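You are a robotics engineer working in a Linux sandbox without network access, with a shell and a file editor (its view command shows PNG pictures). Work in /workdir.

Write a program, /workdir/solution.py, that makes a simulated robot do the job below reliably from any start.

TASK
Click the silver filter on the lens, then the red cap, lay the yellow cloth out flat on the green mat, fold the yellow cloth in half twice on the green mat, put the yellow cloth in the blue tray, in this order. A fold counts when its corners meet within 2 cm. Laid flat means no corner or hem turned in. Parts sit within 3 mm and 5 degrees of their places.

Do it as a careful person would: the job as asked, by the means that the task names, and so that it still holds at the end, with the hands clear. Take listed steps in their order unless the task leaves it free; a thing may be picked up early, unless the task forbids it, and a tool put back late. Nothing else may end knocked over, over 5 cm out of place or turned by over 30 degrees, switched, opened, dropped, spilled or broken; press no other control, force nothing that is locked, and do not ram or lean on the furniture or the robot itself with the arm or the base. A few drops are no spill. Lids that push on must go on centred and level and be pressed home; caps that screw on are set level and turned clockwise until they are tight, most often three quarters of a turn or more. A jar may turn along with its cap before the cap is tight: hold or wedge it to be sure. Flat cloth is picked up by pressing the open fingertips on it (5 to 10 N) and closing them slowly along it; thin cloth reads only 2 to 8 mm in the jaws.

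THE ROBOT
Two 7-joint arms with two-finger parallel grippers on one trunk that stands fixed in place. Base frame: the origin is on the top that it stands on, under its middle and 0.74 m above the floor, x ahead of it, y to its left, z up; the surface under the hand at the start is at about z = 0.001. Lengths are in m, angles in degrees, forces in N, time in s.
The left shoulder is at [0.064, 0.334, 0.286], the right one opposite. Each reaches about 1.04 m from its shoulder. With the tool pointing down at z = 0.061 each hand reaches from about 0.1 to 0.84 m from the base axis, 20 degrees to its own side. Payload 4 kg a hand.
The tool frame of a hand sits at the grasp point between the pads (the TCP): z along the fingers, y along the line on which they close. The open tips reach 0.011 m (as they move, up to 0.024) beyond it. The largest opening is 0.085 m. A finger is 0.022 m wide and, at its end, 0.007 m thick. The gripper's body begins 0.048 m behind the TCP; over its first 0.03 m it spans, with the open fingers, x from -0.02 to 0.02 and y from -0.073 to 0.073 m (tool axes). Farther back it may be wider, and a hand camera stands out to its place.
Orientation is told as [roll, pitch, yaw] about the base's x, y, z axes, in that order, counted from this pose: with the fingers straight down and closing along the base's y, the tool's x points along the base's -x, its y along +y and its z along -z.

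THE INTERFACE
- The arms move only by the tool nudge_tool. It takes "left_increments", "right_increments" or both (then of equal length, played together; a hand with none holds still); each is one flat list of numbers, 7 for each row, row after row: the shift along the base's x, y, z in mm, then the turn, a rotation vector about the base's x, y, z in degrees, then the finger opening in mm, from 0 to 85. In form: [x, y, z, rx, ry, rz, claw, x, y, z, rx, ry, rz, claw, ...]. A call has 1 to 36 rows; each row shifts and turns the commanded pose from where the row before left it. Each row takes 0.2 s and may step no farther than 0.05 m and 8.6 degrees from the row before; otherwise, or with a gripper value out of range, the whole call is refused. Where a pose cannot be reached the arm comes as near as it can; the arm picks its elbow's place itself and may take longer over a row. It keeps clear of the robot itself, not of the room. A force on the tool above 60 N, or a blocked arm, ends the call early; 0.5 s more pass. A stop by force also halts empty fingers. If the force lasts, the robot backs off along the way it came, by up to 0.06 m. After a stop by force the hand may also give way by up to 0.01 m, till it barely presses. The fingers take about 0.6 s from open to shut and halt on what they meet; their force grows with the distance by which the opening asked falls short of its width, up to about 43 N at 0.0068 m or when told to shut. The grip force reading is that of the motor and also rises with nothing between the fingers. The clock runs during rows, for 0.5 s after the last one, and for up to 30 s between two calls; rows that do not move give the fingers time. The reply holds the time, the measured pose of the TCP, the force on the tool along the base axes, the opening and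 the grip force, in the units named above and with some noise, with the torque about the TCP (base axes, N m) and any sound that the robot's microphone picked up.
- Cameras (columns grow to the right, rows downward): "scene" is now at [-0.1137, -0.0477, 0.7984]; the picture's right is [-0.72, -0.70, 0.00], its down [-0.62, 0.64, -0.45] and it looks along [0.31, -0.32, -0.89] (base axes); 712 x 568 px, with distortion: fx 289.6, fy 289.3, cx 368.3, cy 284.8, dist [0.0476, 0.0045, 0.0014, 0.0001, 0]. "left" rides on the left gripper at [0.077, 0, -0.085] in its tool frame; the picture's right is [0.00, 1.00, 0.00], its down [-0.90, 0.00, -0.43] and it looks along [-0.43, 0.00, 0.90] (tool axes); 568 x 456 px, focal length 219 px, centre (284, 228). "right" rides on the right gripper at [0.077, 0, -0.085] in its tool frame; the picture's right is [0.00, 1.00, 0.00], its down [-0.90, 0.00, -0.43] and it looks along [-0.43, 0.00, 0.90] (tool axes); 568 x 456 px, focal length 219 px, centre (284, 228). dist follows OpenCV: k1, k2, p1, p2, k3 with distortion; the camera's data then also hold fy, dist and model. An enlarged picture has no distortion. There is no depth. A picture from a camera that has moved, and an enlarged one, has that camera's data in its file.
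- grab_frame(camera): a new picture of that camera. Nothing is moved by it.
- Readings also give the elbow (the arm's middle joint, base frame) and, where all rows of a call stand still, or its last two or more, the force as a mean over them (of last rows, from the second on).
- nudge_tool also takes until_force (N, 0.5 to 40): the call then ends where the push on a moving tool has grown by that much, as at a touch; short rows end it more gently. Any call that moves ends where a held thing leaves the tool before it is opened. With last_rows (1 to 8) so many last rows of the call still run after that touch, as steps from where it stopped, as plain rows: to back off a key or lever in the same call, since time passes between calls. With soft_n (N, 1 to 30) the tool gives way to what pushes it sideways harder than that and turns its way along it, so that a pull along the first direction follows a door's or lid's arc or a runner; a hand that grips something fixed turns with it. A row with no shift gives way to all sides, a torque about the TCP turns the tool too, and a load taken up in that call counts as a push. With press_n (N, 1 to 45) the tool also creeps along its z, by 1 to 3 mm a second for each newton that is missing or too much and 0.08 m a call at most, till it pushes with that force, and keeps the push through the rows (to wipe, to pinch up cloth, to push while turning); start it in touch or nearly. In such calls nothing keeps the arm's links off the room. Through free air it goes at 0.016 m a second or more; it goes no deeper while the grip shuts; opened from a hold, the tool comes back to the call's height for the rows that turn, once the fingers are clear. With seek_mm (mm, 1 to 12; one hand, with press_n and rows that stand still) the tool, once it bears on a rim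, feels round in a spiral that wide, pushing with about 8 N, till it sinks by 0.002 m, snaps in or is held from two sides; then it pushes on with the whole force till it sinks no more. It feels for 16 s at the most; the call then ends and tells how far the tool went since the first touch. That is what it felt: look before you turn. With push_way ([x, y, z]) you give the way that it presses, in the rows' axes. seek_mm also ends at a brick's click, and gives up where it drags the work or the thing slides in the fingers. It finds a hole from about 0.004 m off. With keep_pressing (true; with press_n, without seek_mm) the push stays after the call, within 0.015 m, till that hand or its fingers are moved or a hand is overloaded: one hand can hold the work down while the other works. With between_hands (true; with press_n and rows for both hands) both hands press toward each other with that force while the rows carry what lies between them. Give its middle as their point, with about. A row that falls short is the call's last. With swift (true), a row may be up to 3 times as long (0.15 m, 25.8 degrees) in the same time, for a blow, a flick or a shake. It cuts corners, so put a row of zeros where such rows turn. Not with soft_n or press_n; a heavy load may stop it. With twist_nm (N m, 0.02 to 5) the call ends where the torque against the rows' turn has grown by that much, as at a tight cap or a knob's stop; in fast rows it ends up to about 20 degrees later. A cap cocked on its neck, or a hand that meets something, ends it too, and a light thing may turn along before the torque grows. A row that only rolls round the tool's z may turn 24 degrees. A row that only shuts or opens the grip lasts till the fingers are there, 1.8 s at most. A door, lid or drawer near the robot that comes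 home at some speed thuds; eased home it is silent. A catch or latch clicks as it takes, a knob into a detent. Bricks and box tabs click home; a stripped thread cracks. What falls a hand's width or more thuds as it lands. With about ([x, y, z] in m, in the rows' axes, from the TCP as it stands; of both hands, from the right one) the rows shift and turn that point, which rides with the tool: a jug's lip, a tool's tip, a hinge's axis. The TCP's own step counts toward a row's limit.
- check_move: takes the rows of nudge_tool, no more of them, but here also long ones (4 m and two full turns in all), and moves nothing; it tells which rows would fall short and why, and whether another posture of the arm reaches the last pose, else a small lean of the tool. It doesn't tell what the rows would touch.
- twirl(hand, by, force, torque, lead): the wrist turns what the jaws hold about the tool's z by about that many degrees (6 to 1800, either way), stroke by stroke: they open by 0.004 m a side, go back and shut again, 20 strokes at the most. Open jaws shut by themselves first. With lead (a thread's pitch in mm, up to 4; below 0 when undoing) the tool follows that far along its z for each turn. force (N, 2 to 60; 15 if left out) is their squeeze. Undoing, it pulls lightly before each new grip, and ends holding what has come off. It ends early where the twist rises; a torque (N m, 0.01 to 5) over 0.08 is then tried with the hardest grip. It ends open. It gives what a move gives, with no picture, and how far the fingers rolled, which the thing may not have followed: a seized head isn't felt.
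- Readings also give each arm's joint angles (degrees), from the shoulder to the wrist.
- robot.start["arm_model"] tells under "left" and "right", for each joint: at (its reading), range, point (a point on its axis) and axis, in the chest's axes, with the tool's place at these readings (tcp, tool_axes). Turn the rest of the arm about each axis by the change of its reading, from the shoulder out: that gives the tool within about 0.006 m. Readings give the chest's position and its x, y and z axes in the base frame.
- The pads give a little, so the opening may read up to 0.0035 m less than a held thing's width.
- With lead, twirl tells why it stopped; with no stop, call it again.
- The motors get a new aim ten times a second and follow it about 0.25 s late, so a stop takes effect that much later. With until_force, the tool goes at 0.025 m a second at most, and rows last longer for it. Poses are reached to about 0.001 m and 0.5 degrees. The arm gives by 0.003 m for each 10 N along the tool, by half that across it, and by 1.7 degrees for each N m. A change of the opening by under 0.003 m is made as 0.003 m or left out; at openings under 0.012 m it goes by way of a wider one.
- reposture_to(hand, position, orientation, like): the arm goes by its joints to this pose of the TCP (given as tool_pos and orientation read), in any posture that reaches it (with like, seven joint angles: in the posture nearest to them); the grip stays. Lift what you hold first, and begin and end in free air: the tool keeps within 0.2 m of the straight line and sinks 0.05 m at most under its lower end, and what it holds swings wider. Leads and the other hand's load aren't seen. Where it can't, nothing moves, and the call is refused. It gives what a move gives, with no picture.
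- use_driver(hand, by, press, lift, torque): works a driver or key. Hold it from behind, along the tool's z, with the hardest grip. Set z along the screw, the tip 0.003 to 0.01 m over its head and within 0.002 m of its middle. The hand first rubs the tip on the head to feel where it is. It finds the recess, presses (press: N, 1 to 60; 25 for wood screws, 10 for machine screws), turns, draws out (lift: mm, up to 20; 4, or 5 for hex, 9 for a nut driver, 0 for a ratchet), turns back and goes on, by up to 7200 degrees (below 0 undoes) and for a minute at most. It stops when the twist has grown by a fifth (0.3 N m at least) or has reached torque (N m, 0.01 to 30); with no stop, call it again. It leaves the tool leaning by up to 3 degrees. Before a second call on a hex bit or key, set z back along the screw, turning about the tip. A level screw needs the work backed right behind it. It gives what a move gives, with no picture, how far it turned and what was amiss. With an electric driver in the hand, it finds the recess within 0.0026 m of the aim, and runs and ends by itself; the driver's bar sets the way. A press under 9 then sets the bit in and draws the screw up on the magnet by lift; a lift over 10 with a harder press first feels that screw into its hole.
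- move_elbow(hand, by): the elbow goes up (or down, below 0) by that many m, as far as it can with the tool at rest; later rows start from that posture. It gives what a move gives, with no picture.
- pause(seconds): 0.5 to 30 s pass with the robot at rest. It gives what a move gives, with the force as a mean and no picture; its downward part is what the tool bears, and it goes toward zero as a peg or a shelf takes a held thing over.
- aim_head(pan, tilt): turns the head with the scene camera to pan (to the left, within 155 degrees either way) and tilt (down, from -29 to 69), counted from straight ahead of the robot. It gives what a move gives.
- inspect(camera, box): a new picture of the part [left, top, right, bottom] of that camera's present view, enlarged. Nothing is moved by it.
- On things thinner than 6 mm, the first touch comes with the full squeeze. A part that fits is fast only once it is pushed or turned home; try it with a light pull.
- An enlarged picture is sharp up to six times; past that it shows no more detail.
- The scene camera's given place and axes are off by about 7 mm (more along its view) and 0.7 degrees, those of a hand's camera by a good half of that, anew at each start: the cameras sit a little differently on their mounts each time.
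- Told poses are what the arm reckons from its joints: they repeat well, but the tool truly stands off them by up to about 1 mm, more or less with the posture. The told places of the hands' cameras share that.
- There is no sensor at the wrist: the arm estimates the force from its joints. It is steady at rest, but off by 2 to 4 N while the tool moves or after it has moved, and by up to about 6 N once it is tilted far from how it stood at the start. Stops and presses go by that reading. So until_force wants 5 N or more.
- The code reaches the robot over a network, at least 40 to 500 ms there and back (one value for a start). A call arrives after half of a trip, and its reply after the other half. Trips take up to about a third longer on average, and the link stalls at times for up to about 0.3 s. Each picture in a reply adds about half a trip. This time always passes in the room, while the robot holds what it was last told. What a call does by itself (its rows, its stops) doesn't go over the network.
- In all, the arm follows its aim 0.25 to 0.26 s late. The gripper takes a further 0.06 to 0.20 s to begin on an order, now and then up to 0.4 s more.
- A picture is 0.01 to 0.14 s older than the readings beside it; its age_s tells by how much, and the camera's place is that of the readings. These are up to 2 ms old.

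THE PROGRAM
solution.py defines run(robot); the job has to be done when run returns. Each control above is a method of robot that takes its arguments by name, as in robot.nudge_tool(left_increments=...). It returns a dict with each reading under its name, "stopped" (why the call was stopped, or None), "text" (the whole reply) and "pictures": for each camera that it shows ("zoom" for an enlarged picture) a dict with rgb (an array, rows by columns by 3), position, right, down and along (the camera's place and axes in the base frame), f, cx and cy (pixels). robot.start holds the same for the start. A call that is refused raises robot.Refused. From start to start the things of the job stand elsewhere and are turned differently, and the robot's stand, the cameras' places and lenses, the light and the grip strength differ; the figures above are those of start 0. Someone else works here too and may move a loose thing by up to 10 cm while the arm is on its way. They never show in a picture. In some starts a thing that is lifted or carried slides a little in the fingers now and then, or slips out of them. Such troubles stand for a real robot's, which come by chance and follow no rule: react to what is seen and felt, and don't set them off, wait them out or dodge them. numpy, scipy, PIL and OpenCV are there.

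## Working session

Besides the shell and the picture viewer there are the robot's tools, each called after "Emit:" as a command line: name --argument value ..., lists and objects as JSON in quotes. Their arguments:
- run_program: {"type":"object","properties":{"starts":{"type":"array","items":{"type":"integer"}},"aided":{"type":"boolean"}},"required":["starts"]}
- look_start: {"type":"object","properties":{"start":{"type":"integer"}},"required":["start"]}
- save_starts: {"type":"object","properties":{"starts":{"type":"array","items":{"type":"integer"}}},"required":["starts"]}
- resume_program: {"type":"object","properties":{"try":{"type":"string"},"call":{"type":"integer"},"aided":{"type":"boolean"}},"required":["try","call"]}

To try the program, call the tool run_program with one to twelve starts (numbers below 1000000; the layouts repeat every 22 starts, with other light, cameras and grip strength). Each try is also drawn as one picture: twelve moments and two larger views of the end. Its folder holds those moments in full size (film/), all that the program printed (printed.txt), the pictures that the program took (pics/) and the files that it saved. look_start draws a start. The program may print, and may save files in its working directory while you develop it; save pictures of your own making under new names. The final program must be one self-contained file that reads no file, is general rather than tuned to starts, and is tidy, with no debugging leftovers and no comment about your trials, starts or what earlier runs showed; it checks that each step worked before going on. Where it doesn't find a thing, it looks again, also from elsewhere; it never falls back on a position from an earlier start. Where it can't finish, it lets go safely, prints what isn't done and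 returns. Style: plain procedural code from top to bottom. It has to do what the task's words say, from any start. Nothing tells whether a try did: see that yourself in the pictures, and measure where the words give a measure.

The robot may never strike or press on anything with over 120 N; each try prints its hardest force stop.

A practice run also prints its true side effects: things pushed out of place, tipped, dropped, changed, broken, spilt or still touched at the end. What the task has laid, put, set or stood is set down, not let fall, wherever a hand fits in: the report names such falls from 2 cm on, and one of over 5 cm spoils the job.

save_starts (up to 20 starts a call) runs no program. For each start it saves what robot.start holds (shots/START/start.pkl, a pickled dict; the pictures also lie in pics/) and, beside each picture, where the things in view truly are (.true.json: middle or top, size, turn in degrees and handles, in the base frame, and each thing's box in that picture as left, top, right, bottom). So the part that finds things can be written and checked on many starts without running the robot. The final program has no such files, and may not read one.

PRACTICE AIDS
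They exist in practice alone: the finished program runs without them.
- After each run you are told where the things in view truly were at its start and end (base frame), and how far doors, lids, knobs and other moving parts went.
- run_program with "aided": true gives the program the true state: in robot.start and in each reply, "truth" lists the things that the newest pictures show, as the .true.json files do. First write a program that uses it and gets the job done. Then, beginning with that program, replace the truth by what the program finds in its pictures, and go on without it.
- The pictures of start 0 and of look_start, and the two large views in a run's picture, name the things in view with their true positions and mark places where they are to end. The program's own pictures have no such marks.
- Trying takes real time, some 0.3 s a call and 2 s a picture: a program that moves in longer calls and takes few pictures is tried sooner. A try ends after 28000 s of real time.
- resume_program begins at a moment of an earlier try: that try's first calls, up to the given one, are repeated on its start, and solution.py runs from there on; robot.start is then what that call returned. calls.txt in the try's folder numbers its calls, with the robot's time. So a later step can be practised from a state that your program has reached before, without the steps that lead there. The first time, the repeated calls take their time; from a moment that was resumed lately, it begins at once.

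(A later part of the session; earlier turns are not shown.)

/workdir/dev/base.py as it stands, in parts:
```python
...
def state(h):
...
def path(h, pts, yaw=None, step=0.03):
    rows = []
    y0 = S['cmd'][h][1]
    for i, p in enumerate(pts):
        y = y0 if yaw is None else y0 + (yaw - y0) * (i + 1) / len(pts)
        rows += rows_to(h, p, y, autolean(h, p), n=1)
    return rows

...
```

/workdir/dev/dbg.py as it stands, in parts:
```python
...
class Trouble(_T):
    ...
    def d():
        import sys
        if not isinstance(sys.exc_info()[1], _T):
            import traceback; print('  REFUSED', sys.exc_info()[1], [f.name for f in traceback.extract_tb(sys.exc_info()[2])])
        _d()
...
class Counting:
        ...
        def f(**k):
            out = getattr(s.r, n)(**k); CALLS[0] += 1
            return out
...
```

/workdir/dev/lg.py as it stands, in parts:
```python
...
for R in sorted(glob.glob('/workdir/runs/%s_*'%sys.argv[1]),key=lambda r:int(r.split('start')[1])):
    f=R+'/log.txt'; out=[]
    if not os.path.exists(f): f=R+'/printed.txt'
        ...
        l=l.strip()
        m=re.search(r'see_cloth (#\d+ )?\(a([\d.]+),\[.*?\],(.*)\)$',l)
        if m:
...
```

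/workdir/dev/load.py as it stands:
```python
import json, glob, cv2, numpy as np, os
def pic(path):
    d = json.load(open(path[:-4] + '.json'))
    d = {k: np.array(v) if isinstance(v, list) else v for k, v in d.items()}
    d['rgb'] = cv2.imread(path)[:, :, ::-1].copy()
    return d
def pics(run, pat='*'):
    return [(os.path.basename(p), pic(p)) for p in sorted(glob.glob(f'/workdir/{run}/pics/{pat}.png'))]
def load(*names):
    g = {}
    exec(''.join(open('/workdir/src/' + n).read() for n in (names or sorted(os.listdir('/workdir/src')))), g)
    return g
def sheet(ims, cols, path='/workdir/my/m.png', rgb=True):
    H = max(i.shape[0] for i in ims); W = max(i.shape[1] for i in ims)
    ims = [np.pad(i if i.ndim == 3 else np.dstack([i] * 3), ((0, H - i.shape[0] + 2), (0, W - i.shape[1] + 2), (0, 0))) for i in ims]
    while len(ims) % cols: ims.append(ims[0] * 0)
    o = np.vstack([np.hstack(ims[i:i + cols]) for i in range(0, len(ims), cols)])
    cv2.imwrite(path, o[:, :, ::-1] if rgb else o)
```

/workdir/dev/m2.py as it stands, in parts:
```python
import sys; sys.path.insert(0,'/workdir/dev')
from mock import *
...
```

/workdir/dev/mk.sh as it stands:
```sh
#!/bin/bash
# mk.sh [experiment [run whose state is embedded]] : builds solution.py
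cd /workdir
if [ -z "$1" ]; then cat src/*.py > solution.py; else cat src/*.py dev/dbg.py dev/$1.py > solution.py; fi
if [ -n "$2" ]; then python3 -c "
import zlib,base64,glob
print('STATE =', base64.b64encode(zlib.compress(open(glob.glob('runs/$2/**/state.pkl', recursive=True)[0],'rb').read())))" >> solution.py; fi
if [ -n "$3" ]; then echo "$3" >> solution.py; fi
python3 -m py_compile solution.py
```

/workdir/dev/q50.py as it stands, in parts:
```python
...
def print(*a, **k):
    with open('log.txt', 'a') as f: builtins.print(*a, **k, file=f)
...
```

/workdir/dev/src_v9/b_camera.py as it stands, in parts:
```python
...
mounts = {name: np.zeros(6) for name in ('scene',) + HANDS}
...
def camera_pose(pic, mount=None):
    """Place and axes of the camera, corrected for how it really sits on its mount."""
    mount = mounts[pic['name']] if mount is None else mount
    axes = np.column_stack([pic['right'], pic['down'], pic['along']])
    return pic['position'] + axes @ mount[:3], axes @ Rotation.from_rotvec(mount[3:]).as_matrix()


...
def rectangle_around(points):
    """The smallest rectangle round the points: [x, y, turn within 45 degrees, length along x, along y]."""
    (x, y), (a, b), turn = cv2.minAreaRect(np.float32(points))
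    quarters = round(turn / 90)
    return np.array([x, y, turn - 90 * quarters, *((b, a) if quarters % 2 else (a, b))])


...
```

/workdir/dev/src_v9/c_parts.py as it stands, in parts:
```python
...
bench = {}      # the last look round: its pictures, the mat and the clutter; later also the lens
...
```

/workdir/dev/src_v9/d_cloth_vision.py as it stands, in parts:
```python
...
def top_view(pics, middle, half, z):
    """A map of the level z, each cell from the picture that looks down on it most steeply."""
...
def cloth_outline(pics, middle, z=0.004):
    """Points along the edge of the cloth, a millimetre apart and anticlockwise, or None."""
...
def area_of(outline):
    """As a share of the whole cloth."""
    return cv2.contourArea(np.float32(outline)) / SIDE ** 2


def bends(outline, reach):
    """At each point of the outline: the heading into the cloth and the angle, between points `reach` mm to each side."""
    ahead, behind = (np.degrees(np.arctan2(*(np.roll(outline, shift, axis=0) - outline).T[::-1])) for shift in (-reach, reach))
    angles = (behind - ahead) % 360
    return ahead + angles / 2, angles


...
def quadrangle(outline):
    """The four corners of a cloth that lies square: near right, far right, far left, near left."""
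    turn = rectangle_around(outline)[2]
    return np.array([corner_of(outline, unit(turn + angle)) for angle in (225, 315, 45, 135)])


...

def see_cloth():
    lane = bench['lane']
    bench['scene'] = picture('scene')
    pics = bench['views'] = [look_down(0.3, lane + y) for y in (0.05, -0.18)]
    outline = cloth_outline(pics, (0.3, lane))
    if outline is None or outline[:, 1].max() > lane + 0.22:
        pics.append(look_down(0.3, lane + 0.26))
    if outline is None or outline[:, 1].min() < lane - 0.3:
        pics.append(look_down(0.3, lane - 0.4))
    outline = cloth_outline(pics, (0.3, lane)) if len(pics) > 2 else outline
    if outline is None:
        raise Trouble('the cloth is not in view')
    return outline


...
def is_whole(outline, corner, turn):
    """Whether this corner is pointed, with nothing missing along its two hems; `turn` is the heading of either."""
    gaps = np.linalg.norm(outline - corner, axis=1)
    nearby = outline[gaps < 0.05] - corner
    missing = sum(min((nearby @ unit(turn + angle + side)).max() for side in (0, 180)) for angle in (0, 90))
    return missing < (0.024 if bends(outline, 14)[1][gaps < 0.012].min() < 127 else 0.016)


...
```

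Emit:
run_program --starts '[132,133,134,135,136,138,140,143,144,147,149,152]' --aided true

```text
start 132: the program ran to its end; ended at 414 s after 159 calls; force stops 0; side effects: none; picture: runs/143_start132/film.png
truly, at the start (base frame, m): zoom lens middle [0.356, -0.072, 0.033], turned 12.0 degrees; silver filter middle [0.258, -0.094, 0.011], turned -125.0 degrees; red cap middle [0.036, -0.14, 0.008], turned 4.0 degrees; yellow cloth middle [0.236, -0.431, 0.012], its own corners [[0.076, -0.447, 0.014], [0.157, -0.63, 0.003], [0.346, -0.377, 0.003], [0.374, -0.277, 0.01]], 43% lying open; green mat top [0.228, -0.43, 0.002], turned 90.0 degrees; lens tray top [0.14, -0.83, 0.004], turned -93.0 degrees; white stock carton middle [0.558, -0.6, 0.038], turned -84.0 degrees; white stock carton middle [0.563, -0.24, 0.03], turned -86.0 degrees; white stock carton middle [0.57, -0.678, 0.038], turned -93.0 degrees; white stock carton middle [0.558, -0.756, 0.038], turned -88.0 degrees; dusting brush middle [0.548, -0.481, 0.004], turned -65.0 degrees; white stock carton middle [0.57, -0.834, 0.038], turned -99.0 degrees; dust blower middle [0.568, -0.37, 0.063], turned 90.0 degrees
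truly, at the end (base frame, m): zoom lens middle [0.356, -0.072, 0.033], turned 12.0 degrees; silver filter middle [0.258, -0.094, 0.011], turned -125.0 degrees; red cap middle [0.036, -0.14, 0.008], turned 4.0 degrees; yellow cloth middle [0.128, -0.83, 0.009], its own corners [[0.193, -0.721, 0.005], [0.199, -0.734, 0.011], [0.196, -0.738, 0.017], [0.185, -0.752, 0.008]], 26% lying open; green mat top [0.228, -0.43, 0.002], turned 90.0 degrees; lens tray top [0.14, -0.83, 0.004], turned -93.0 degrees; wiring chart middle [0.517, 0.315, 0.133], turned -90.0 degrees; blue tray middle [0.14, -0.83, 0.014], turned -93.0 degrees; white stock carton middle [0.558, -0.756, 0.038], turned -88.0 degrees; white stock carton middle [0.57, -0.678, 0.038], turned -93.0 degrees; blue patch plug middle [0.138, 0.095, 0.008], turned -25.0 degrees; white stock carton middle [0.558, -0.6, 0.038], turned -84.0 degrees; green patch plug middle [0.103, 0.12, 0.008], turned -25.0 degrees

start 133: the program ran to its end; ended at 430 s after 161 calls; force stops 0; side effects: none; picture: runs/143_start133/film.png
truly, at the start (base frame, m): zoom lens middle [0.279, -0.128, 0.033], turned 10.0 degrees; silver filter middle [0.104, -0.129, 0.011], turned -93.0 degrees; red cap middle [0.191, -0.051, 0.007], turned -89.0 degrees; yellow cloth middle [0.192, -0.42, 0.012], its own corners [[0.036, -0.458, 0.015], [0.142, -0.629, 0.003], [0.293, -0.351, 0.003], [0.306, -0.248, 0.01]], 43% lying open; green mat top [0.228, -0.43, 0.002], turned 90.0 degrees; lens tray top [0.116, -0.829, 0.004], turned -92.0 degrees; dust blower middle [0.568, -0.37, 0.063], turned 90.0 degrees; white stock carton middle [0.558, -0.6, 0.038], turned -84.0 degrees; dusting brush middle [0.548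, -0.481, 0.004], turned -65.0 degrees; white stock carton middle [0.563, -0.24, 0.03], turned -86.0 degrees; white stock carton middle [0.57, -0.678, 0.038], turned -93.0 degrees
truly, at the end (base frame, m): zoom lens middle [0.279, -0.128, 0.033], turned 10.0 degrees; silver filter middle [0.104, -0.129, 0.011], turned -93.0 degrees; red cap middle [0.191, -0.051, 0.007], turned -89.0 degrees; yellow cloth middle [0.105, -0.828, 0.01], its own corners [[0.177, -0.724, 0.005], [0.185, -0.735, 0.006], [0.188, -0.748, 0.02], [0.178, -0.749, 0.01]], 25% lying open; green mat top [0.228, -0.43, 0.002], turned 90.0 degrees; lens tray top [0.116, -0.829, 0.004], turned -92.0 degrees; wiring chart middle [0.517, 0.315, 0.133], turned -90.0 degrees; blue tray middle [0.116, -0.829, 0.014], turned -92.0 degrees; white stock carton middle [0.558, -0.756, 0.038], turned -88.0 degrees; white stock carton middle [0.57, -0.678, 0.038], turned -93.0 degrees; blue patch plug middle [0.138, 0.095, 0.008], turned -25.0 degrees; white stock carton middle [0.558, -0.6, 0.038], turned -84.0 degrees; green patch plug middle [0.103, 0.12, 0.008], turned -25.0 degrees

start 134: the program ran to its end; ended at 425 s after 163 calls; force stops 0; side effects: none; picture: runs/143_start134/film.png
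truly, at the start (base frame, m): zoom lens middle [0.224, -0.127, 0.033], turned 80.0 degrees; silver filter middle [0.352, -0.07, 0.011], turned 91.0 degrees; red cap middle [0.133, -0.03, 0.007], turned -67.0 degrees; yellow cloth middle [0.205, -0.415, 0.012], its own corners [[0.057, -0.475, 0.016], [0.184, -0.629, 0.003], [0.297, -0.334, 0.003], [0.296, -0.23, 0.011]], 43% lying open; green mat top [0.228, -0.43, 0.002], turned 90.0 degrees; lens tray top [0.195, -0.834, 0.004], turned -86.0 degrees; white stock carton middle [0.558, -0.6, 0.038], turned -84.0 degrees; white stock carton middle [0.57, -0.678, 0.038], turned -93.0 degrees; dusting brush middle [0.548, -0.481, 0.004], turned -65.0 degrees; white stock carton middle [0.558, -0.756, 0.038], turned -88.0 degrees; white stock carton middle [0.563, -0.24, 0.03], turned -86.0 degrees; dust blower middle [0.568, -0.37, 0.063], turned 90.0 degrees; white stock carton middle [0.57, -0.834, 0.038], turned -99.0 degrees; blue tray middle [0.195, -0.834, 0.014], turned -86.0 degrees
truly, at the end (base frame, m): zoom lens middle [0.224, -0.127, 0.033], turned 80.0 degrees; silver filter middle [0.352, -0.07, 0.011], turned 91.0 degrees; red cap middle [0.133, -0.03, 0.007], turned -67.0 degrees; yellow cloth middle [0.178, -0.845, 0.012], its own corners [[0.244, -0.733, 0.005], [0.26, -0.751, 0.012], [0.222, -0.738, 0.009], [0.181, -0.858, 0.009]], 27% lying open; green mat top [0.228, -0.43, 0.002], turned 90.0 degrees; lens tray top [0.195, -0.834, 0.004], turned -86.0 degrees; wiring chart middle [0.517, 0.315, 0.133], turned -90.0 degrees; blue tray middle [0.195, -0.834, 0.014], turned -86.0 degrees; white stock carton middle [0.558, -0.756, 0.038], turned -88.0 degrees; blue patch plug middle [0.138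, 0.095, 0.008], turned -25.0 degrees; white stock carton middle [0.57, -0.678, 0.038], turned -93.0 degrees; white stock carton middle [0.558, -0.6, 0.038], turned -84.0 degrees; green patch plug middle [0.103, 0.12, 0.008], turned -25.0 degrees

start 135: the program ran to its end; ended at 453 s after 169 calls; force stops 0; side effects: lens cloth is still touched; picture: runs/143_start135/film.png
truly, at the start (base frame, m): zoom lens middle [0.227, -0.059, 0.033], turned -151.0 degrees; silver filter middle [0.128, -0.099, 0.011], turned 117.0 degrees; red cap middle [0.02, -0.126, 0.007], turned 120.0 degrees; yellow cloth middle [0.238, -0.47, 0.012], its own corners [[0.097, -0.547, 0.015], [0.243, -0.685, 0.003], [0.319, -0.378, 0.003], [0.306, -0.275, 0.01]], 43% lying open; green mat top [0.228, -0.43, 0.002], turned 90.0 degrees; lens tray top [0.145, -0.835, 0.004], turned -87.0 degrees; white stock carton middle [0.558, -0.6, 0.038], turned -84.0 degrees; dust blower middle [0.568, -0.37, 0.063], turned 90.0 degrees; dusting brush middle [0.548, -0.481, 0.004], turned -65.0 degrees; white stock carton middle [0.563, -0.24, 0.03], turned -86.0 degrees; white stock carton middle [0.57, -0.678, 0.038], turned -93.0 degrees; white stock carton middle [0.558, -0.756, 0.038], turned -88.0 degrees
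truly, at the end (base frame, m): zoom lens middle [0.227, -0.059, 0.033], turned -151.0 degrees; silver filter middle [0.128, -0.099, 0.011], turned 117.0 degrees; red cap middle [0.02, -0.126, 0.007], turned 120.0 degrees; yellow cloth middle [0.187, -0.408, 0.014], its own corners [[0.295, -0.433, 0.003], [0.301, -0.454, 0.01], [0.153, -0.246, 0.008], [0.185, -0.249, 0.003]], 29% lying open; green mat top [0.228, -0.43, 0.002], turned 90.0 degrees; wiring chart middle [0.517, 0.315, 0.133], turned -90.0 degrees; dust blower middle [0.568, -0.37, 0.063], turned 90.0 degrees; dusting brush middle [0.548, -0.481, 0.004], turned -65.0 degrees; white stock carton middle [0.558, -0.6, 0.038], turned -84.0 degrees; white stock carton middle [0.563, -0.24, 0.03], turned -86.0 degrees; blue patch plug middle [0.138, 0.095, 0.008], turned -25.0 degrees; green patch plug middle [0.103, 0.12, 0.008], turned -25.0 degrees

start 136: the program ran to its end; ended at 573 s after 190 calls; force stops 0; side effects: none; picture: runs/143_start136/film.png
truly, at the start (base frame, m): zoom lens middle [0.031, -0.12, 0.033], turned -42.0 degrees; silver filter middle [0.328, -0.086, 0.011], turned -64.0 degrees; red cap middle [0.101, -0.037, 0.007], turned -78.0 degrees; yellow cloth middle [0.282, -0.451, 0.012], its own corners [[0.162, -0.557, 0.015], [0.334, -0.658, 0.003], [0.341, -0.345, 0.003], [0.306, -0.246, 0.011]], 42% lying open; green mat top [0.228, -0.43, 0.002], turned 90.0 degrees; lens tray top [0.109, -0.834, 0.004], turned -89.0 degrees; dust blower middle [0.568, -0.37, 0.063], turned 90.0 degrees; white stock carton middle [0.558, -0.6, 0.038], turned -84.0 degrees; dusting brush middle [0.549, -0.481, 0.004], turned -65.0 degrees; white stock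 carton middle [0.563, -0.24, 0.03], turned -86.0 degrees; white stock carton middle [0.57, -0.678, 0.038], turned -93.0 degrees; wiring chart middle [0.517, 0.315, 0.133], turned -90.0 degrees
truly, at the end (base frame, m): zoom lens middle [0.031, -0.12, 0.033], turned -42.0 degrees; silver filter middle [0.328, -0.086, 0.011], turned -64.0 degrees; red cap middle [0.101, -0.037, 0.007], turned -78.0 degrees; yellow cloth middle [0.404, -0.35, 0.008], its own corners [[0.487, -0.278, 0.003], [0.512, -0.31, 0.005], [0.52, -0.302, 0.006], [0.497, -0.325, 0.004]], 28% lying open; green mat top [0.228, -0.43, 0.002], turned 90.0 degrees; lens tray top [0.109, -0.834, 0.004], turned -89.0 degrees; wiring chart middle [0.517, 0.315, 0.133], turned -90.0 degrees; dust blower middle [0.568, -0.37, 0.063], turned 90.0 degrees; dusting brush middle [0.549, -0.481, 0.004], turned -65.0 degrees; white stock carton middle [0.558, -0.6, 0.038], turned -84.0 degrees; white stock carton middle [0.563, -0.24, 0.03], turned -86.0 degrees; blue patch plug middle [0.138, 0.095, 0.008], turned -25.0 degrees; green patch plug middle [0.103, 0.12, 0.008], turned -25.0 degrees

start 138: the program ran to its end; ended at 417 s after 163 calls; force stops 0; side effects: none; picture: runs/143_start138/film.png
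truly, at the start (base frame, m): zoom lens middle [0.15, -0.025, 0.033], turned -154.0 degrees; silver filter middle [0.165, -0.125, 0.011], turned -53.0 degrees; red cap middle [0.01, -0.111, 0.007], turned 165.0 degrees; yellow cloth middle [0.192, -0.4, 0.012], its own corners [[0.048, -0.47, 0.015], [0.187, -0.614, 0.003], [0.277, -0.312, 0.003], [0.269, -0.208, 0.011]], 43% lying open; green mat top [0.228, -0.43, 0.002], turned 90.0 degrees; lens tray top [0.103, -0.839, 0.004], turned -91.0 degrees; white stock carton middle [0.563, -0.24, 0.03], turned -86.0 degrees; white stock carton middle [0.558, -0.6, 0.038], turned -84.0 degrees; dust blower middle [0.568, -0.37, 0.063], turned 90.0 degrees; dusting brush middle [0.548, -0.481, 0.004], turned -65.0 degrees; white stock carton middle [0.57, -0.678, 0.038], turned -93.0 degrees; wiring chart middle [0.517, 0.315, 0.133], turned -90.0 degrees; white stock carton middle [0.558, -0.756, 0.038], turned -88.0 degrees
truly, at the end (base frame, m): zoom lens middle [0.15, -0.025, 0.033], turned -154.0 degrees; silver filter middle [0.165, -0.125, 0.011], turned -53.0 degrees; red cap middle [0.01, -0.111, 0.007], turned 165.0 degrees; yellow cloth middle [0.094, -0.844, 0.011], its own corners [[0.157, -0.735, 0.005], [0.17, -0.749, 0.009], [0.162, -0.751, 0.01], [0.157, -0.751, 0.01]], 25% lying open; green mat top [0.228, -0.43, 0.002], turned 90.0 degrees; lens tray top [0.103, -0.839, 0.004], turned -91.0 degrees; wiring chart middle [0.517, 0.315, 0.133], turned -90.0 degrees; blue tray middle [0.103, -0.839, 0.014], turned -91.0 degrees; white stock carton middle [0.558, -0.756, 0.038], turned -88.0 degrees; white stock carton middle [0.57, -0.678, 0.038], turned -93.0 degrees; blue patch plug middle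 [0.138, 0.095, 0.008], turned -25.0 degrees; white stock carton middle [0.558, -0.6, 0.038], turned -84.0 degrees; green patch plug middle [0.103, 0.12, 0.008], turned -25.0 degrees

start 140: the program ran to its end; ended at 447 s after 163 calls; force stops 0; side effects: none; picture: runs/143_start140/film.png
truly, at the start (base frame, m): zoom lens middle [0.32, -0.108, 0.033], turned 14.0 degrees; silver filter middle [0.175, -0.077, 0.011], turned -94.0 degrees; red cap middle [0.033, -0.103, 0.007], turned -178.0 degrees; yellow cloth middle [0.241, -0.431, 0.012], its own corners [[0.087, -0.478, 0.015], [0.202, -0.643, 0.003], [0.339, -0.359, 0.003], [0.346, -0.254, 0.01]], 43% lying open; green mat top [0.228, -0.43, 0.002], turned 90.0 degrees; lens tray top [0.244, -0.833, 0.004], turned -88.0 degrees; white stock carton middle [0.558, -0.6, 0.038], turned -84.0 degrees; white stock carton middle [0.57, -0.678, 0.038], turned -93.0 degrees; white stock carton middle [0.558, -0.756, 0.038], turned -88.0 degrees; dusting brush middle [0.549, -0.481, 0.004], turned -65.0 degrees; white stock carton middle [0.57, -0.834, 0.038], turned -99.0 degrees; dust blower middle [0.568, -0.37, 0.063], turned 90.0 degrees; blue tray middle [0.244, -0.833, 0.014], turned -88.0 degrees; white stock carton middle [0.563, -0.24, 0.03], turned -86.0 degrees; wiring chart middle [0.517, 0.315, 0.133], turned -90.0 degrees
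truly, at the end (base frame, m): zoom lens middle [0.32, -0.108, 0.033], turned 14.0 degrees; silver filter middle [0.175, -0.077, 0.011], turned -94.0 degrees; red cap middle [0.033, -0.103, 0.007], turned -178.0 degrees; yellow cloth middle [0.229, -0.829, 0.009], its own corners [[0.282, -0.716, 0.007], [0.289, -0.73, 0.007], [0.288, -0.725, 0.025], [0.282, -0.731, 0.01]], 27% lying open; green mat top [0.228, -0.43, 0.002], turned 90.0 degrees; lens tray top [0.244, -0.833, 0.004], turned -88.0 degrees; wiring chart middle [0.517, 0.315, 0.133], turned -90.0 degrees; blue tray middle [0.244, -0.833, 0.014], turned -88.0 degrees; white stock carton middle [0.558, -0.756, 0.038], turned -88.0 degrees; white stock carton middle [0.57, -0.678, 0.038], turned -93.0 degrees; blue patch plug middle [0.138, 0.095, 0.008], turned -25.0 degrees; white stock carton middle [0.558, -0.6, 0.038], turned -84.0 degrees; green patch plug middle [0.103, 0.12, 0.008], turned -25.0 degrees

start 143: the program ran to its end; ended at 409 s after 157 calls; force stops 0; side effects: none; picture: runs/143_start143/film.png
truly, at the start (base frame, m): zoom lens middle [0.29, -0.135, 0.033], turned 160.0 degrees; silver filter middle [0.143, -0.12, 0.011], turned -12.0 degrees; red cap middle [0.167, 0.017, 0.007], turned 60.0 degrees; yellow cloth middle [0.202, -0.45, 0.012], its own corners [[0.063, -0.529, 0.015], [0.211, -0.664, 0.003], [0.282, -0.356, 0.003], [0.266, -0.253, 0.011]], 43% lying open; green mat top [0.228, -0.43, 0.002], turned 90.0 degrees; lens tray top [0.16, -0.837, 0.004], turned -90.0 degrees; white stock carton middle [0.558, -0.6, 0.038], turned -84.0 degrees; white stock carton middle [0.57, -0.678, 0.038], turned -93.0 degrees; dusting brush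 middle [0.548, -0.481, 0.004], turned -65.0 degrees; white stock carton middle [0.563, -0.24, 0.03], turned -86.0 degrees; dust blower middle [0.568, -0.37, 0.063], turned 90.0 degrees; white stock carton middle [0.558, -0.756, 0.038], turned -88.0 degrees
truly, at the end (base frame, m): zoom lens middle [0.29, -0.135, 0.033], turned 160.0 degrees; silver filter middle [0.143, -0.12, 0.011], turned -12.0 degrees; red cap middle [0.167, 0.017, 0.007], turned 60.0 degrees; yellow cloth middle [0.154, -0.846, 0.01], its own corners [[0.207, -0.73, 0.012], [0.23, -0.752, 0.012], [0.22, -0.756, 0.009], [0.223, -0.762, 0.009]], 26% lying open; green mat top [0.228, -0.43, 0.002], turned 90.0 degrees; lens tray top [0.16, -0.837, 0.004], turned -90.0 degrees; wiring chart middle [0.517, 0.315, 0.133], turned -90.0 degrees; blue tray middle [0.16, -0.837, 0.014], turned -90.0 degrees; white stock carton middle [0.558, -0.756, 0.038], turned -88.0 degrees; white stock carton middle [0.57, -0.678, 0.038], turned -93.0 degrees; blue patch plug middle [0.138, 0.095, 0.008], turned -25.0 degrees; white stock carton middle [0.558, -0.6, 0.038], turned -84.0 degrees; green patch plug middle [0.103, 0.12, 0.008], turned -25.0 degrees

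start 144: the program ran to its end; ended at 393 s after 157 calls; force stops 0; side effects: none; picture: runs/143_start144/film.png
truly, at the start (base frame, m): zoom lens middle [0.211, -0.022, 0.033], turned 90.0 degrees; silver filter middle [0.109, 0.015, 0.011], turned 164.0 degrees; red cap middle [0.03, -0.094, 0.008], turned -167.0 degrees; yellow cloth middle [0.247, -0.365, 0.012], its own corners [[0.101, -0.431, 0.015], [0.237, -0.579, 0.003], [0.334, -0.279, 0.003], [0.328, -0.175, 0.011]], 43% lying open; green mat top [0.228, -0.38, 0.002], turned 90.0 degrees; lens tray top [0.116, -0.776, 0.004], turned -92.0 degrees; white stock carton middle [0.558, -0.55, 0.038], turned -84.0 degrees; white stock carton middle [0.57, -0.628, 0.038], turned -93.0 degrees; white stock carton middle [0.558, -0.706, 0.038], turned -88.0 degrees; white stock carton middle [0.57, -0.784, 0.038], turned -99.0 degrees; dusting brush middle [0.548, -0.431, 0.004], turned -65.0 degrees; dust blower middle [0.568, -0.32, 0.063], turned 90.0 degrees; white stock carton middle [0.563, -0.19, 0.03], turned -86.0 degrees; blue tray middle [0.116, -0.776, 0.014], turned -92.0 degrees
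truly, at the end (base frame, m): zoom lens middle [0.211, -0.022, 0.033], turned 90.0 degrees; silver filter middle [0.109, 0.015, 0.011], turned 164.0 degrees; red cap middle [0.03, -0.094, 0.008], turned -167.0 degrees; yellow cloth middle [0.108, -0.769, 0.01], its own corners [[0.178, -0.669, 0.005], [0.187, -0.684, 0.01], [0.179, -0.677, 0.016], [0.169, -0.677, 0.008]], 25% lying open; green mat top [0.228, -0.38, 0.002], turned 90.0 degrees; lens tray top [0.116, -0.776, 0.004], turned -92.0 degrees; wiring chart middle [0.517, 0.365, 0.133], turned -90.0 degrees; blue tray middle [0.116, -0.776, 0.014], turned -92.0 degrees; blue patch plug middle [0.138, 0.145, 0.008], turned -25.0 degrees; green patch plug middle [0.103, 0.17, 0.008], turned -25.0 degrees; white stock carton middle [0.558, -0.706, 0.038], turned -88.0 degrees; white stock carton middle [0.57, -0.628, 0.038], turned -93.0 degrees; white stock carton middle [0.558, -0.55, 0.038], turned -84.0 degrees

start 147: the program ran to its end; ended at 415 s after 151 calls; force stops 0; side effects: none; picture: runs/143_start147/film.png
truly, at the start (base frame, m): zoom lens middle [0.247, -0.045, 0.034], turned 142.0 degrees; silver filter middle [0.051, 0.086, 0.011], turned 100.0 degrees; red cap middle [0.146, 0.046, 0.007], turned -160.0 degrees; yellow cloth middle [0.268, -0.36, 0.012], its own corners [[0.114, -0.404, 0.015], [0.228, -0.571, 0.003], [0.367, -0.287, 0.003], [0.376, -0.183, 0.011]], 43% lying open; green mat top [0.228, -0.33, 0.002], turned 90.0 degrees; lens tray top [0.156, -0.736, 0.004], turned -89.0 degrees; white stock carton middle [0.558, -0.5, 0.038], turned -84.0 degrees; white stock carton middle [0.57, -0.578, 0.038], turned -93.0 degrees; white stock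 carton middle [0.563, -0.14, 0.03], turned -86.0 degrees; dusting brush middle [0.549, -0.381, 0.004], turned -65.0 degrees; white stock carton middle [0.558, -0.656, 0.038], turned -88.0 degrees; dust blower middle [0.568, -0.27, 0.063], turned 90.0 degrees; white stock carton middle [0.57, -0.734, 0.038], turned -99.0 degrees
truly, at the end (base frame, m): zoom lens middle [0.247, -0.045, 0.034], turned 142.0 degrees; silver filter middle [0.051, 0.086, 0.011], turned 100.0 degrees; red cap middle [0.146, 0.046, 0.007], turned -160.0 degrees; yellow cloth middle [0.294, -0.328, 0.003], its own corners [[0.116, -0.515, 0.008], [0.464, -0.499, 0.004], [0.466, -0.156, 0.014], [0.118, -0.167, 0.003]], 98% lying open; green mat top [0.228, -0.33, 0.002], turned 90.0 degrees; lens tray top [0.156, -0.736, 0.004], turned -89.0 degrees; wiring chart middle [0.517, 0.415, 0.133], turned -90.0 degrees; white stock carton middle [0.558, -0.5, 0.038], turned -84.0 degrees; blue patch plug middle [0.138, 0.195, 0.008], turned -25.0 degrees; dusting brush middle [0.549, -0.381, 0.004], turned -65.0 degrees; dust blower middle [0.568, -0.27, 0.063], turned 90.0 degrees; green patch plug middle [0.103, 0.22, 0.008], turned -25.0 degrees; white stock carton middle [0.57, -0.578, 0.038], turned -93.0 degrees; yellow patch plug middle [0.068, 0.175, 0.008], turned -25.0 degrees

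start 149: the program ran to its end; ended at 399 s after 159 calls; force stops 0; side effects: none; picture: runs/143_start149/film.png
truly, at the start (base frame, m): zoom lens middle [0.316, -0.112, 0.033], turned -94.0 degrees; silver filter middle [0.22, -0.07, 0.011], turned 57.0 degrees; red cap middle [0.136, -0.069, 0.007], turned -68.0 degrees; yellow cloth middle [0.259, -0.412, 0.012], its own corners [[0.101, -0.443, 0.015], [0.199, -0.618, 0.003], [0.364, -0.349, 0.003], [0.383, -0.247, 0.011]], 43% lying open; green mat top [0.228, -0.43, 0.002], turned 90.0 degrees; lens tray top [0.256, -0.835, 0.004], turned -85.0 degrees; white stock carton middle [0.558, -0.6, 0.038], turned -84.0 degrees; white stock carton middle [0.57, -0.678, 0.038], turned -93.0 degrees; white stock carton middle [0.558, -0.756, 0.038], turned -88.0 degrees; dusting brush middle [0.548, -0.481, 0.004], turned -65.0 degrees; white stock carton middle [0.57, -0.834, 0.038], turned -99.0 degrees; dust blower middle [0.568, -0.37, 0.063], turned 90.0 degrees; blue tray middle [0.256, -0.835, 0.014], turned -85.0 degrees; white stock carton middle [0.563, -0.24, 0.03], turned -86.0 degrees; wiring chart middle [0.517, 0.315, 0.133], turned -90.0 degrees
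truly, at the end (base frame, m): zoom lens middle [0.316, -0.112, 0.033], turned -94.0 degrees; silver filter middle [0.22, -0.07, 0.011], turned 57.0 degrees; red cap middle [0.136, -0.069, 0.007], turned -68.0 degrees; yellow cloth middle [0.248, -0.829, 0.009], its own corners [[0.3, -0.713, 0.006], [0.305, -0.724, 0.006], [0.296, -0.724, 0.011], [0.295, -0.723, 0.009]], 26% lying open; green mat top [0.228, -0.43, 0.002], turned 90.0 degrees; lens tray top [0.256, -0.835, 0.004], turned -85.0 degrees; wiring chart middle [0.517, 0.315, 0.133], turned -90.0 degrees; blue tray middle [0.256, -0.835, 0.014], turned -85.0 degrees; white stock carton middle [0.558, -0.756, 0.038], turned -88.0 degrees; white stock carton middle [0.57, -0.678, 0.038], turned -93.0 degrees; white stock carton middle [0.558, -0.6, 0.038], turned -84.0 degrees; blue patch plug middle [0.138, 0.095, 0.008], turned -25.0 degrees; white stock carton middle [0.57, -0.834, 0.038], turned -99.0 degrees; green patch plug middle [0.103, 0.12, 0.008], turned -25.0 degrees

start 152: the program ran to its end; ended at 425 s after 158 calls; force stops 0; side effects: none; picture: runs/143_start152/film.png
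truly, at the start (base frame, m): zoom lens middle [0.355, -0.101, 0.033], turned 31.0 degrees; silver filter middle [0.073, -0.121, 0.011], turned 48.0 degrees; red cap middle [0.182, -0.106, 0.007], turned -47.0 degrees; yellow cloth middle [0.262, -0.455, 0.012], its own corners [[0.104, -0.477, 0.015], [0.191, -0.657, 0.003], [0.371, -0.398, 0.003], [0.395, -0.297, 0.009]], 43% lying open; green mat top [0.228, -0.43, 0.002], turned 90.0 degrees; lens tray top [0.13, -0.835, 0.004], turned -88.0 degrees; white stock carton middle [0.558, -0.6, 0.038], turned -84.0 degrees; white stock carton middle [0.57, -0.678, 0.038], turned -93.0 degrees; dusting brush middle [0.548, -0.481, 0.004], turned -65.0 degrees; white stock carton middle [0.558, -0.756, 0.038], turned -88.0 degrees; dust blower middle [0.568, -0.37, 0.063], turned 90.0 degrees; white stock carton middle [0.563, -0.24, 0.03], turned -86.0 degrees; white stock carton middle [0.57, -0.834, 0.038], turned -99.0 degrees
truly, at the end (base frame, m): zoom lens middle [0.355, -0.101, 0.033], turned 31.0 degrees; silver filter middle [0.073, -0.121, 0.011], turned 48.0 degrees; red cap middle [0.182, -0.106, 0.007], turned -47.0 degrees; yellow cloth middle [0.359, -0.328, 0.008], its own corners [[0.436, -0.232, 0.003], [0.44, -0.248, 0.004], [0.434, -0.237, 0.006], [0.415, -0.242, 0.006]], 26% lying open; green mat top [0.228, -0.43, 0.002], turned 90.0 degrees; wiring chart middle [0.517, 0.315, 0.133], turned -90.0 degrees; dust blower middle [0.568, -0.37, 0.063], turned 90.0 degrees; dusting brush middle [0.548, -0.481, 0.004], turned -65.0 degrees; white stock carton middle [0.558, -0.6, 0.038], turned -84.0 degrees; white stock carton middle [0.563, -0.24, 0.03], turned -86.0 degrees; blue patch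 plug middle [0.138, 0.095, 0.008], turned -25.0 degrees; green patch plug middle [0.103, 0.12, 0.008], turned -25.0 degrees
```

```bash
cd /workdir; python3 dev/lg.py 143 | sed 's/{S /{/g; s/} {/ | /g'
```

```text
132| {0.057} #24:0.43 Dff #49:0.92 L #74:1.01 Dhh 2 2 !{9 (left ): held thing left tool} !{1 (left ): held thing left tool} #104:0.51<20/21> FSstripf14,2,3h20,5,6 {[53, 64] | grip T 8,23,20 B 4,24,13 f 15,1,3 | J1 15,0,3 @-30,95,10 | J2 -11,0,9 @-30,97,5 | J3 -11,0,9 @-48,99,4} 0 1 {seen Tf -9,4,9 Bf 2,4,4 | hem 0 [-1, 0] | patted Tf -5,5,6 Bf 9,3,3 Bh -17,-18,6 Th 2,6,7} #142:0.26<35/35> I {413 lies_in_tray True} end<32/32>
133| {0.057} #24:0.43 Dff #52:0.97 L #77:0.98 Dhh 1 1 #106:0.51<7/7> FSstripf-1,-6,5h3,-1,9 !{left  out of reach, approached as far as arm can: row 4 (row 4: arm would meet other arm | [36, 31] | grip T 7,29,15 B 6,24,4 f -1,-6,5 | J1 0,-4,5 @-15,96,3 | J2 -9,0,3 @-22,93,4 | J3 -9,0,3 @-51,98,4} 0 1 {seen Tf -10,0,3 Bf 0,0,4 | hem -1 [-2, 1] | patted Tf -6,0,3 Bf 3,1,4 Bh -15,-6,6 Th -7,7,5} #144:0.26<20/20> I {429 lies_in_tray True} end<26/30>
134| {0.046} #24:0.44 Dffmr #55:0.96 L #79:0.99 Dhh 0 1 #108:0.52<8/9> FSstripf-1,-2,5h3,-7,9 {[64, 87] | grip T 7,18,32 B 13,22,5 f 0,-2,5 | J1 0,-1,5 @-19,81,3 | J2 -19,8,7 @-20,77,3 | J3 -17,10,9 @-41,71,3} 1 33 {seen Tf -17,10,9 Bf 0,0,3 | hem 2 [-33, 6] | patted Tf -19,27,9 Bf -2,17,4 Bh -113,-65,5 Th 8,-6,4} #146:0.28<138/138> I {424 lies_in_tray True} end<139/140>
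135| {0.057} #26:0.44 Dff #51:0.96 L #76:1.02 Dhh 0 1 #105:0.51<32/33> FSstripf4,-11,5h20,24,13 {[36, 75] | grip T 11,25,36 B 2,3,3 f 5,-11,5 | J1 4,-10,6 @-19,114,3 | J2 -15,-4,7 @-32,118,6 | J3 -14,-5,6 @-73,130,5} 2 1 {seen Tf -15,-4,7 Bf 0,1,5 | hem -7 [-2, 1] | patted Tf -6,-6,3 Bf 9,-1,3 Bh -4,-8,6 Th 8,8,8} #143:0.26<21/21> Dhh :0.30<255/255> {LIMIT} end<255/255>
136| {0.057} #24:0.43 DffmrmrmrTROUBLE142thefingersdidnotcatchthecloth[([0.193,- #51:0.43 Dhf #80:0.96 L #106:1.01 Dhh 1 1 #135:0.50<10/10> FSstripf7,7,3h3,-1,5 !{left  out of reach, approached as far as arm can: row 4 (row 4: arm would meet other arm} !{left  out of reach, approached as far as arm can: row 3 (row 3: arm would meet other arm | [31, 73] | grip T 7,31,10 B 2,20,3 f 7,7,3 | J1 9,11,1 @-12,124,3 | J2 -23,26,11 @-41,122,3 | J3 -25,24,13 @-74,129,3} 41 99 48 99 2 99 {seen Tf -3,0,16 Bf 24,-25,3 | hem -17 X | patted Tf 0,5,5 Bf 28,-24,3 Bh -16,-7,4 Th 9,11,6} :0.27<48/48> {LIMIT} end<48/48>
138| {0.046} #24:0.43 Dff #53:0.87 L #79:1.01 Dhh 1 2 #108:0.51<7/7> FSstripf7,0,8h5,3,4 {[35, 32] | grip T 6,27,19 B 1,19,8 f 6,0,8 | J1 9,0,5 @-18,96,3 | J2 -16,5,9 @-19,93,3 | J3 -15,5,9 @-60,98,3} 1 15 {seen Tf -16,6,9 Bf 0,0,3 | hem -3 [4, -15] | patted Tf -7,4,5 Bf 10,-3,3 Bh 3,-8,6 Th 5,0,5} #146:0.26<19/20> I {416 lies_in_tray True} end<19/19>
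140| {0.057} #24:0.43 Dffmr #53:0.92 L #78:0.99 Dhh 2 0 #107:0.51<5/10> FSstripf4,-2,5h-1,2,13 {[46, 63] | grip T 4,22,21 B 2,11,13 f 5,-2,5 | J1 8,-2,5 @-30,103,3 | J2 -15,0,3 @-19,102,3 | J3 -14,0,3 @-46,105,3} 2 1 {seen Tf -12,0,3 Bf 1,0,3 | hem -4 [-2, 1] | patted Tf -5,-1,4 Bf 10,0,3 Bh -2,-7,7 Th 8,3,20} #145:0.27<16/22> I {446 lies_in_tray True} end<15/21>
143| {0.046} #24:0.44 Dff #49:1.00 L #73:0.99 Dhh 0 1 #102:0.52<6/7> FSstripf5,-3,7h3,-3,5 {[44, 59] | grip T 8,21,40 B 8,23,3 f 7,-4,7 | J1 5,-3,6 @-6,102,3 | J2 -22,9,9 @-21,99,8 | J3 -22,11,9 @-55,95,7} 0 27 {seen Tf -24,12,9 Bf -1,0,7 | hem 2 [10, -25]} !{6 (right ): held thing left tool | patted Tf -11,7,7 Bf 13,-6,7 Bh -13,-1,7 Th -1,0,4} #140:0.27<28/28> I {408 lies_in_tray True} end<35/35>
144| {0.046} #24:0.43 Dff #49:0.93 L #73:1.01 Dhh 2 0 #102:0.52<5/5> FSstripf1,2,5h4,2,6 {[96, 36] | grip T 2,24,15 B 1,18,6 f 2,1,5 | J1 4,1,3 @-17,115,3 | J2 -11,4,9 @-31,113,3 | J3 -12,5,9 @-59,116,3} 0 13 {seen Tf -12,5,9 Bf 0,0,3 | hem -6 [5, -13] | patted Tf -5,2,7 Bf 10,-4,3 Bh 5,-17,5 Th 9,-5,7} #140:0.26<23/23> I {393 lies_in_tray True} end<19/19>
147| {0.046} #24:0.43 Dff !{3 (right ): held thing left tool | TROUBLE 100 the cloth has slipped from the fingers } #42:0.42 Dffmr !{3 (right ): held thing left tool | TROUBLE 161 the cloth has slipped from the fingers } #64:0.42 Dhf #89:0.69 Dffmr #122:0.85 L :1.00 {LIMIT} end<>
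149| {0.057} #24:0.43 Dff #49:0.97 L #74:0.98 Dhh 2 0 #103:0.51<8/9> FSstripf1,-8,5h2,1,12 {[65, 65] | grip T 12,24,18 B 3,20,4 f 2,-8,5 | J1 2,-6,5 @-29,105,3 | J2 -11,-2,4 @-26,106,5 | J3 -10,-2,3 @-57,110,4} 1 1 {seen Tf -10,-2,4 Bf 0,0,4 | hem -7 [0, -2] | patted Tf -5,-2,3 Bf 4,1,4 Bh -3,-4,7 Th -1,-1,7} #141:0.26<11/11> I {398 lies_in_tray True} end<12/12>
152| {0.057} #24:0.43 Dff #49:0.76 LTROUBLE165theclothhasbeenmoved[([0.435,-0.453,0.071,100,0,0],0.0484,0.1),([0.352,-0.181,0. #63:0.76 L #89:1.01 Dhh 2 1 #119:0.52<7/7> FSstripf7,0,6h4,-2,8 {[39, 60] | grip T 7,27,20 B 3,18,13 f 6,1,7 | J1 9,1,4 @-28,70,3 | J2 -9,3,5 @-26,69,3 | J3 -12,3,5 @-54,85,3} 1 1 {seen Tf -11,4,5 Bf 1,1,3 | hem 5 [-2, 0] | patted Tf -6,3,4 Bf 9,-1,3 Bh -1,-21,6 Th 4,-3,6} :0.26<25/25> {LIMIT} end<25/25>
```

```bash
cd /workdir; dev/mk.sh; cat > dev/t32.py <<'E'
import sys; sys.path.insert(0,'/workdir/dev')
from load import *
import pickle,re,ast
g=load(); globals().update(g)
ims=[]
for run in sorted(glob.glob('runs/14[23]_*'))+sorted(glob.glob('runs/139_*')):
    b,m=pickle.load(open(run+'/state.pkl','rb')); mounts.update(m); bench.update(b)
    L=[l for l in open(run+'/log.txt') if 'see_cloth' in l]
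    fs=sorted(glob.glob(run+'/pics/*right.png')); P=[(f,json.load(open(f[:-4]+'.json'))) for f in fs if '/000' not in f]
    pairs=[(a[0],c[0]) for a,c in zip(P,P[1:]) if abs(a[1]['position'][1]-b['lane']-0.125)<0.03 and abs(c[1]['position'][1]-b['lane']+0.095)<0.03 and abs(a[1]['position'][0]-0.3)<0.02]
    if len(pairs)<len(L): continue
    pairs=pairs[-len(L):]
    for l,pr in zip(L,pairs):
        mm_=re.search(r'\(a([\d.]+),\[.*?\],(.*)\)$',l.strip()); t=ast.literal_eval(mm_[2])
        if not t or not 0.47<t[0]<0.55: continue
        C=np.array(t[1]); k=np.argsort(C[:,1]); gaps=[np.linalg.norm((C[k[0]]-C[k[1]])[:2]),np.linalg.norm((C[k[2]]-C[k[3]])[:2])]
        if max(gaps)>60: continue
        ps=[dict(pic(f),name='right') for f in pr]; O=cloth_outline(ps,(0.3,b['lane'])); Q=quadrangle(O)
        fl=[]
        for c,o in zip(Q[1:3],([1,-1],[1,1])):
            tips = O[(bends(O, 6)[1] < 135) & (np.linalg.norm(O - c, axis=1) < 0.05)] - c
            fl.append((round(1000*max(map(length,tips),default=0)),int(is_whole(O,c,rectangle_around(O)[2]))))
        print(run[5:],np.round(gaps),fl,'a%.3f'%area_of(O),(1000*np.linalg.norm(Q-np.roll(Q,-1,0),axis=1)).round())
        if max(gaps)>14:
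            pts,v=top_view(ps,(0.36,b['lane']),0.21,0.004); v=v[::-1,70:350,::-1].copy(); cv2.putText(v,run[-3:],(3,14),0,0.5,(255,255,255)); ims.append(v)
cv2.imwrite('my/m.png',np.hstack(ims[:6]))
E
python3 dev/t32.py
```

```text
142_start110 [4. 3.] [(1, 1), (5, 1)] a0.521 [174. 348. 177. 364.]
142_start111 [9. 4.] [(3, 1), (1, 1)] a0.519 [176. 348. 176. 361.]
142_start112 [29. 26.] [(24, 1), (21, 1)] a0.530 [165. 339. 180. 360.]
142_start113 [4. 4.] [(3, 1), (5, 1)] a0.520 [178. 347. 175. 363.]
142_start114 [8. 8.] [(2, 1), (3, 1)] a0.530 [177. 351. 178. 365.]
142_start115 [ 4. 17.] [(2, 1), (2, 1)] a0.517 [175. 340. 174. 362.]
142_start117 [ 9. 21.] [(3, 1), (3, 1)] a0.527 [174. 348. 178. 364.]
142_start121 [6. 3.] [(3, 1), (2, 1)] a0.516 [173. 351. 170. 364.]
142_start122 [3. 1.] [(2, 1), (4, 1)] a0.513 [175. 346. 175. 362.]
142_start124 [6. 6.] [(2, 1), (0, 1)] a0.529 [175. 352. 175. 361.]
142_start127 [2. 7.] [(1, 1), (1, 1)] a0.521 [174. 351. 170. 361.]
143_start132 [14. 21.] [(5, 1), (2, 1)] a0.516 [173. 358. 165. 361.]
143_start133 [7. 4.] [(2, 1), (3, 1)] a0.513 [177. 348. 170. 362.]
143_start134 [3. 8.] [(0, 1), (4, 1)] a0.525 [175. 346. 175. 362.]
143_start135 [12. 32.] [(4, 1), (4, 1)] a0.515 [179. 351. 157. 362.]
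143_start136 [10.  4.] [(4, 1), (3, 1)] a0.503 [177. 345. 167. 362.]
143_start138 [7. 6.] [(2, 1), (4, 1)] a0.518 [175. 352. 171. 364.]
143_start140 [5. 3.] [(2, 1), (5, 1)] a0.516 [176. 351. 175. 361.]
143_start143 [7. 5.] [(1, 1), (0, 1)] a0.528 [178. 352. 176. 363.]
143_start144 [3. 5.] [(1, 1), (1, 1)] a0.523 [176. 348. 176. 365.]
143_start149 [8. 3.] [(1, 1), (3, 1)] a0.517 [175. 348. 171. 361.]
143_start152 [7. 5.] [(2, 1), (3, 1)] a0.522 [174. 353. 171. 363.]
139_start44 [14. 11.] [(3, 1), (0, 1)] a0.523 [176. 345. 169. 362.]
139_start45 [4. 4.] [(3, 1), (3, 1)] a0.516 [173. 348. 177. 361.]
139_start46 [17. 13.] [(0, 1), (15, 1)] a0.524 [179. 344. 165. 363.]
139_start48 [6. 9.] [(1, 1), (1, 1)] a0.530 [174. 347. 180. 364.]
139_start50 [9. 8.] [(4, 1), (0, 1)] a0.524 [178. 351. 164. 361.]
139_start52 [11. 16.] [(3, 1), (6, 1)] a0.509 [175. 338. 168. 363.]
139_start55 [6. 5.] [(0, 1), (3, 1)] a0.514 [173. 344. 169. 360.]
139_start56 [ 7. 31.] [(2, 1), (0, 0)] a0.528 [173. 347. 176. 361.]
139_start59 [15. 15.] [(17, 0), (2, 1)] a0.523 [167. 346. 173. 361.]
```

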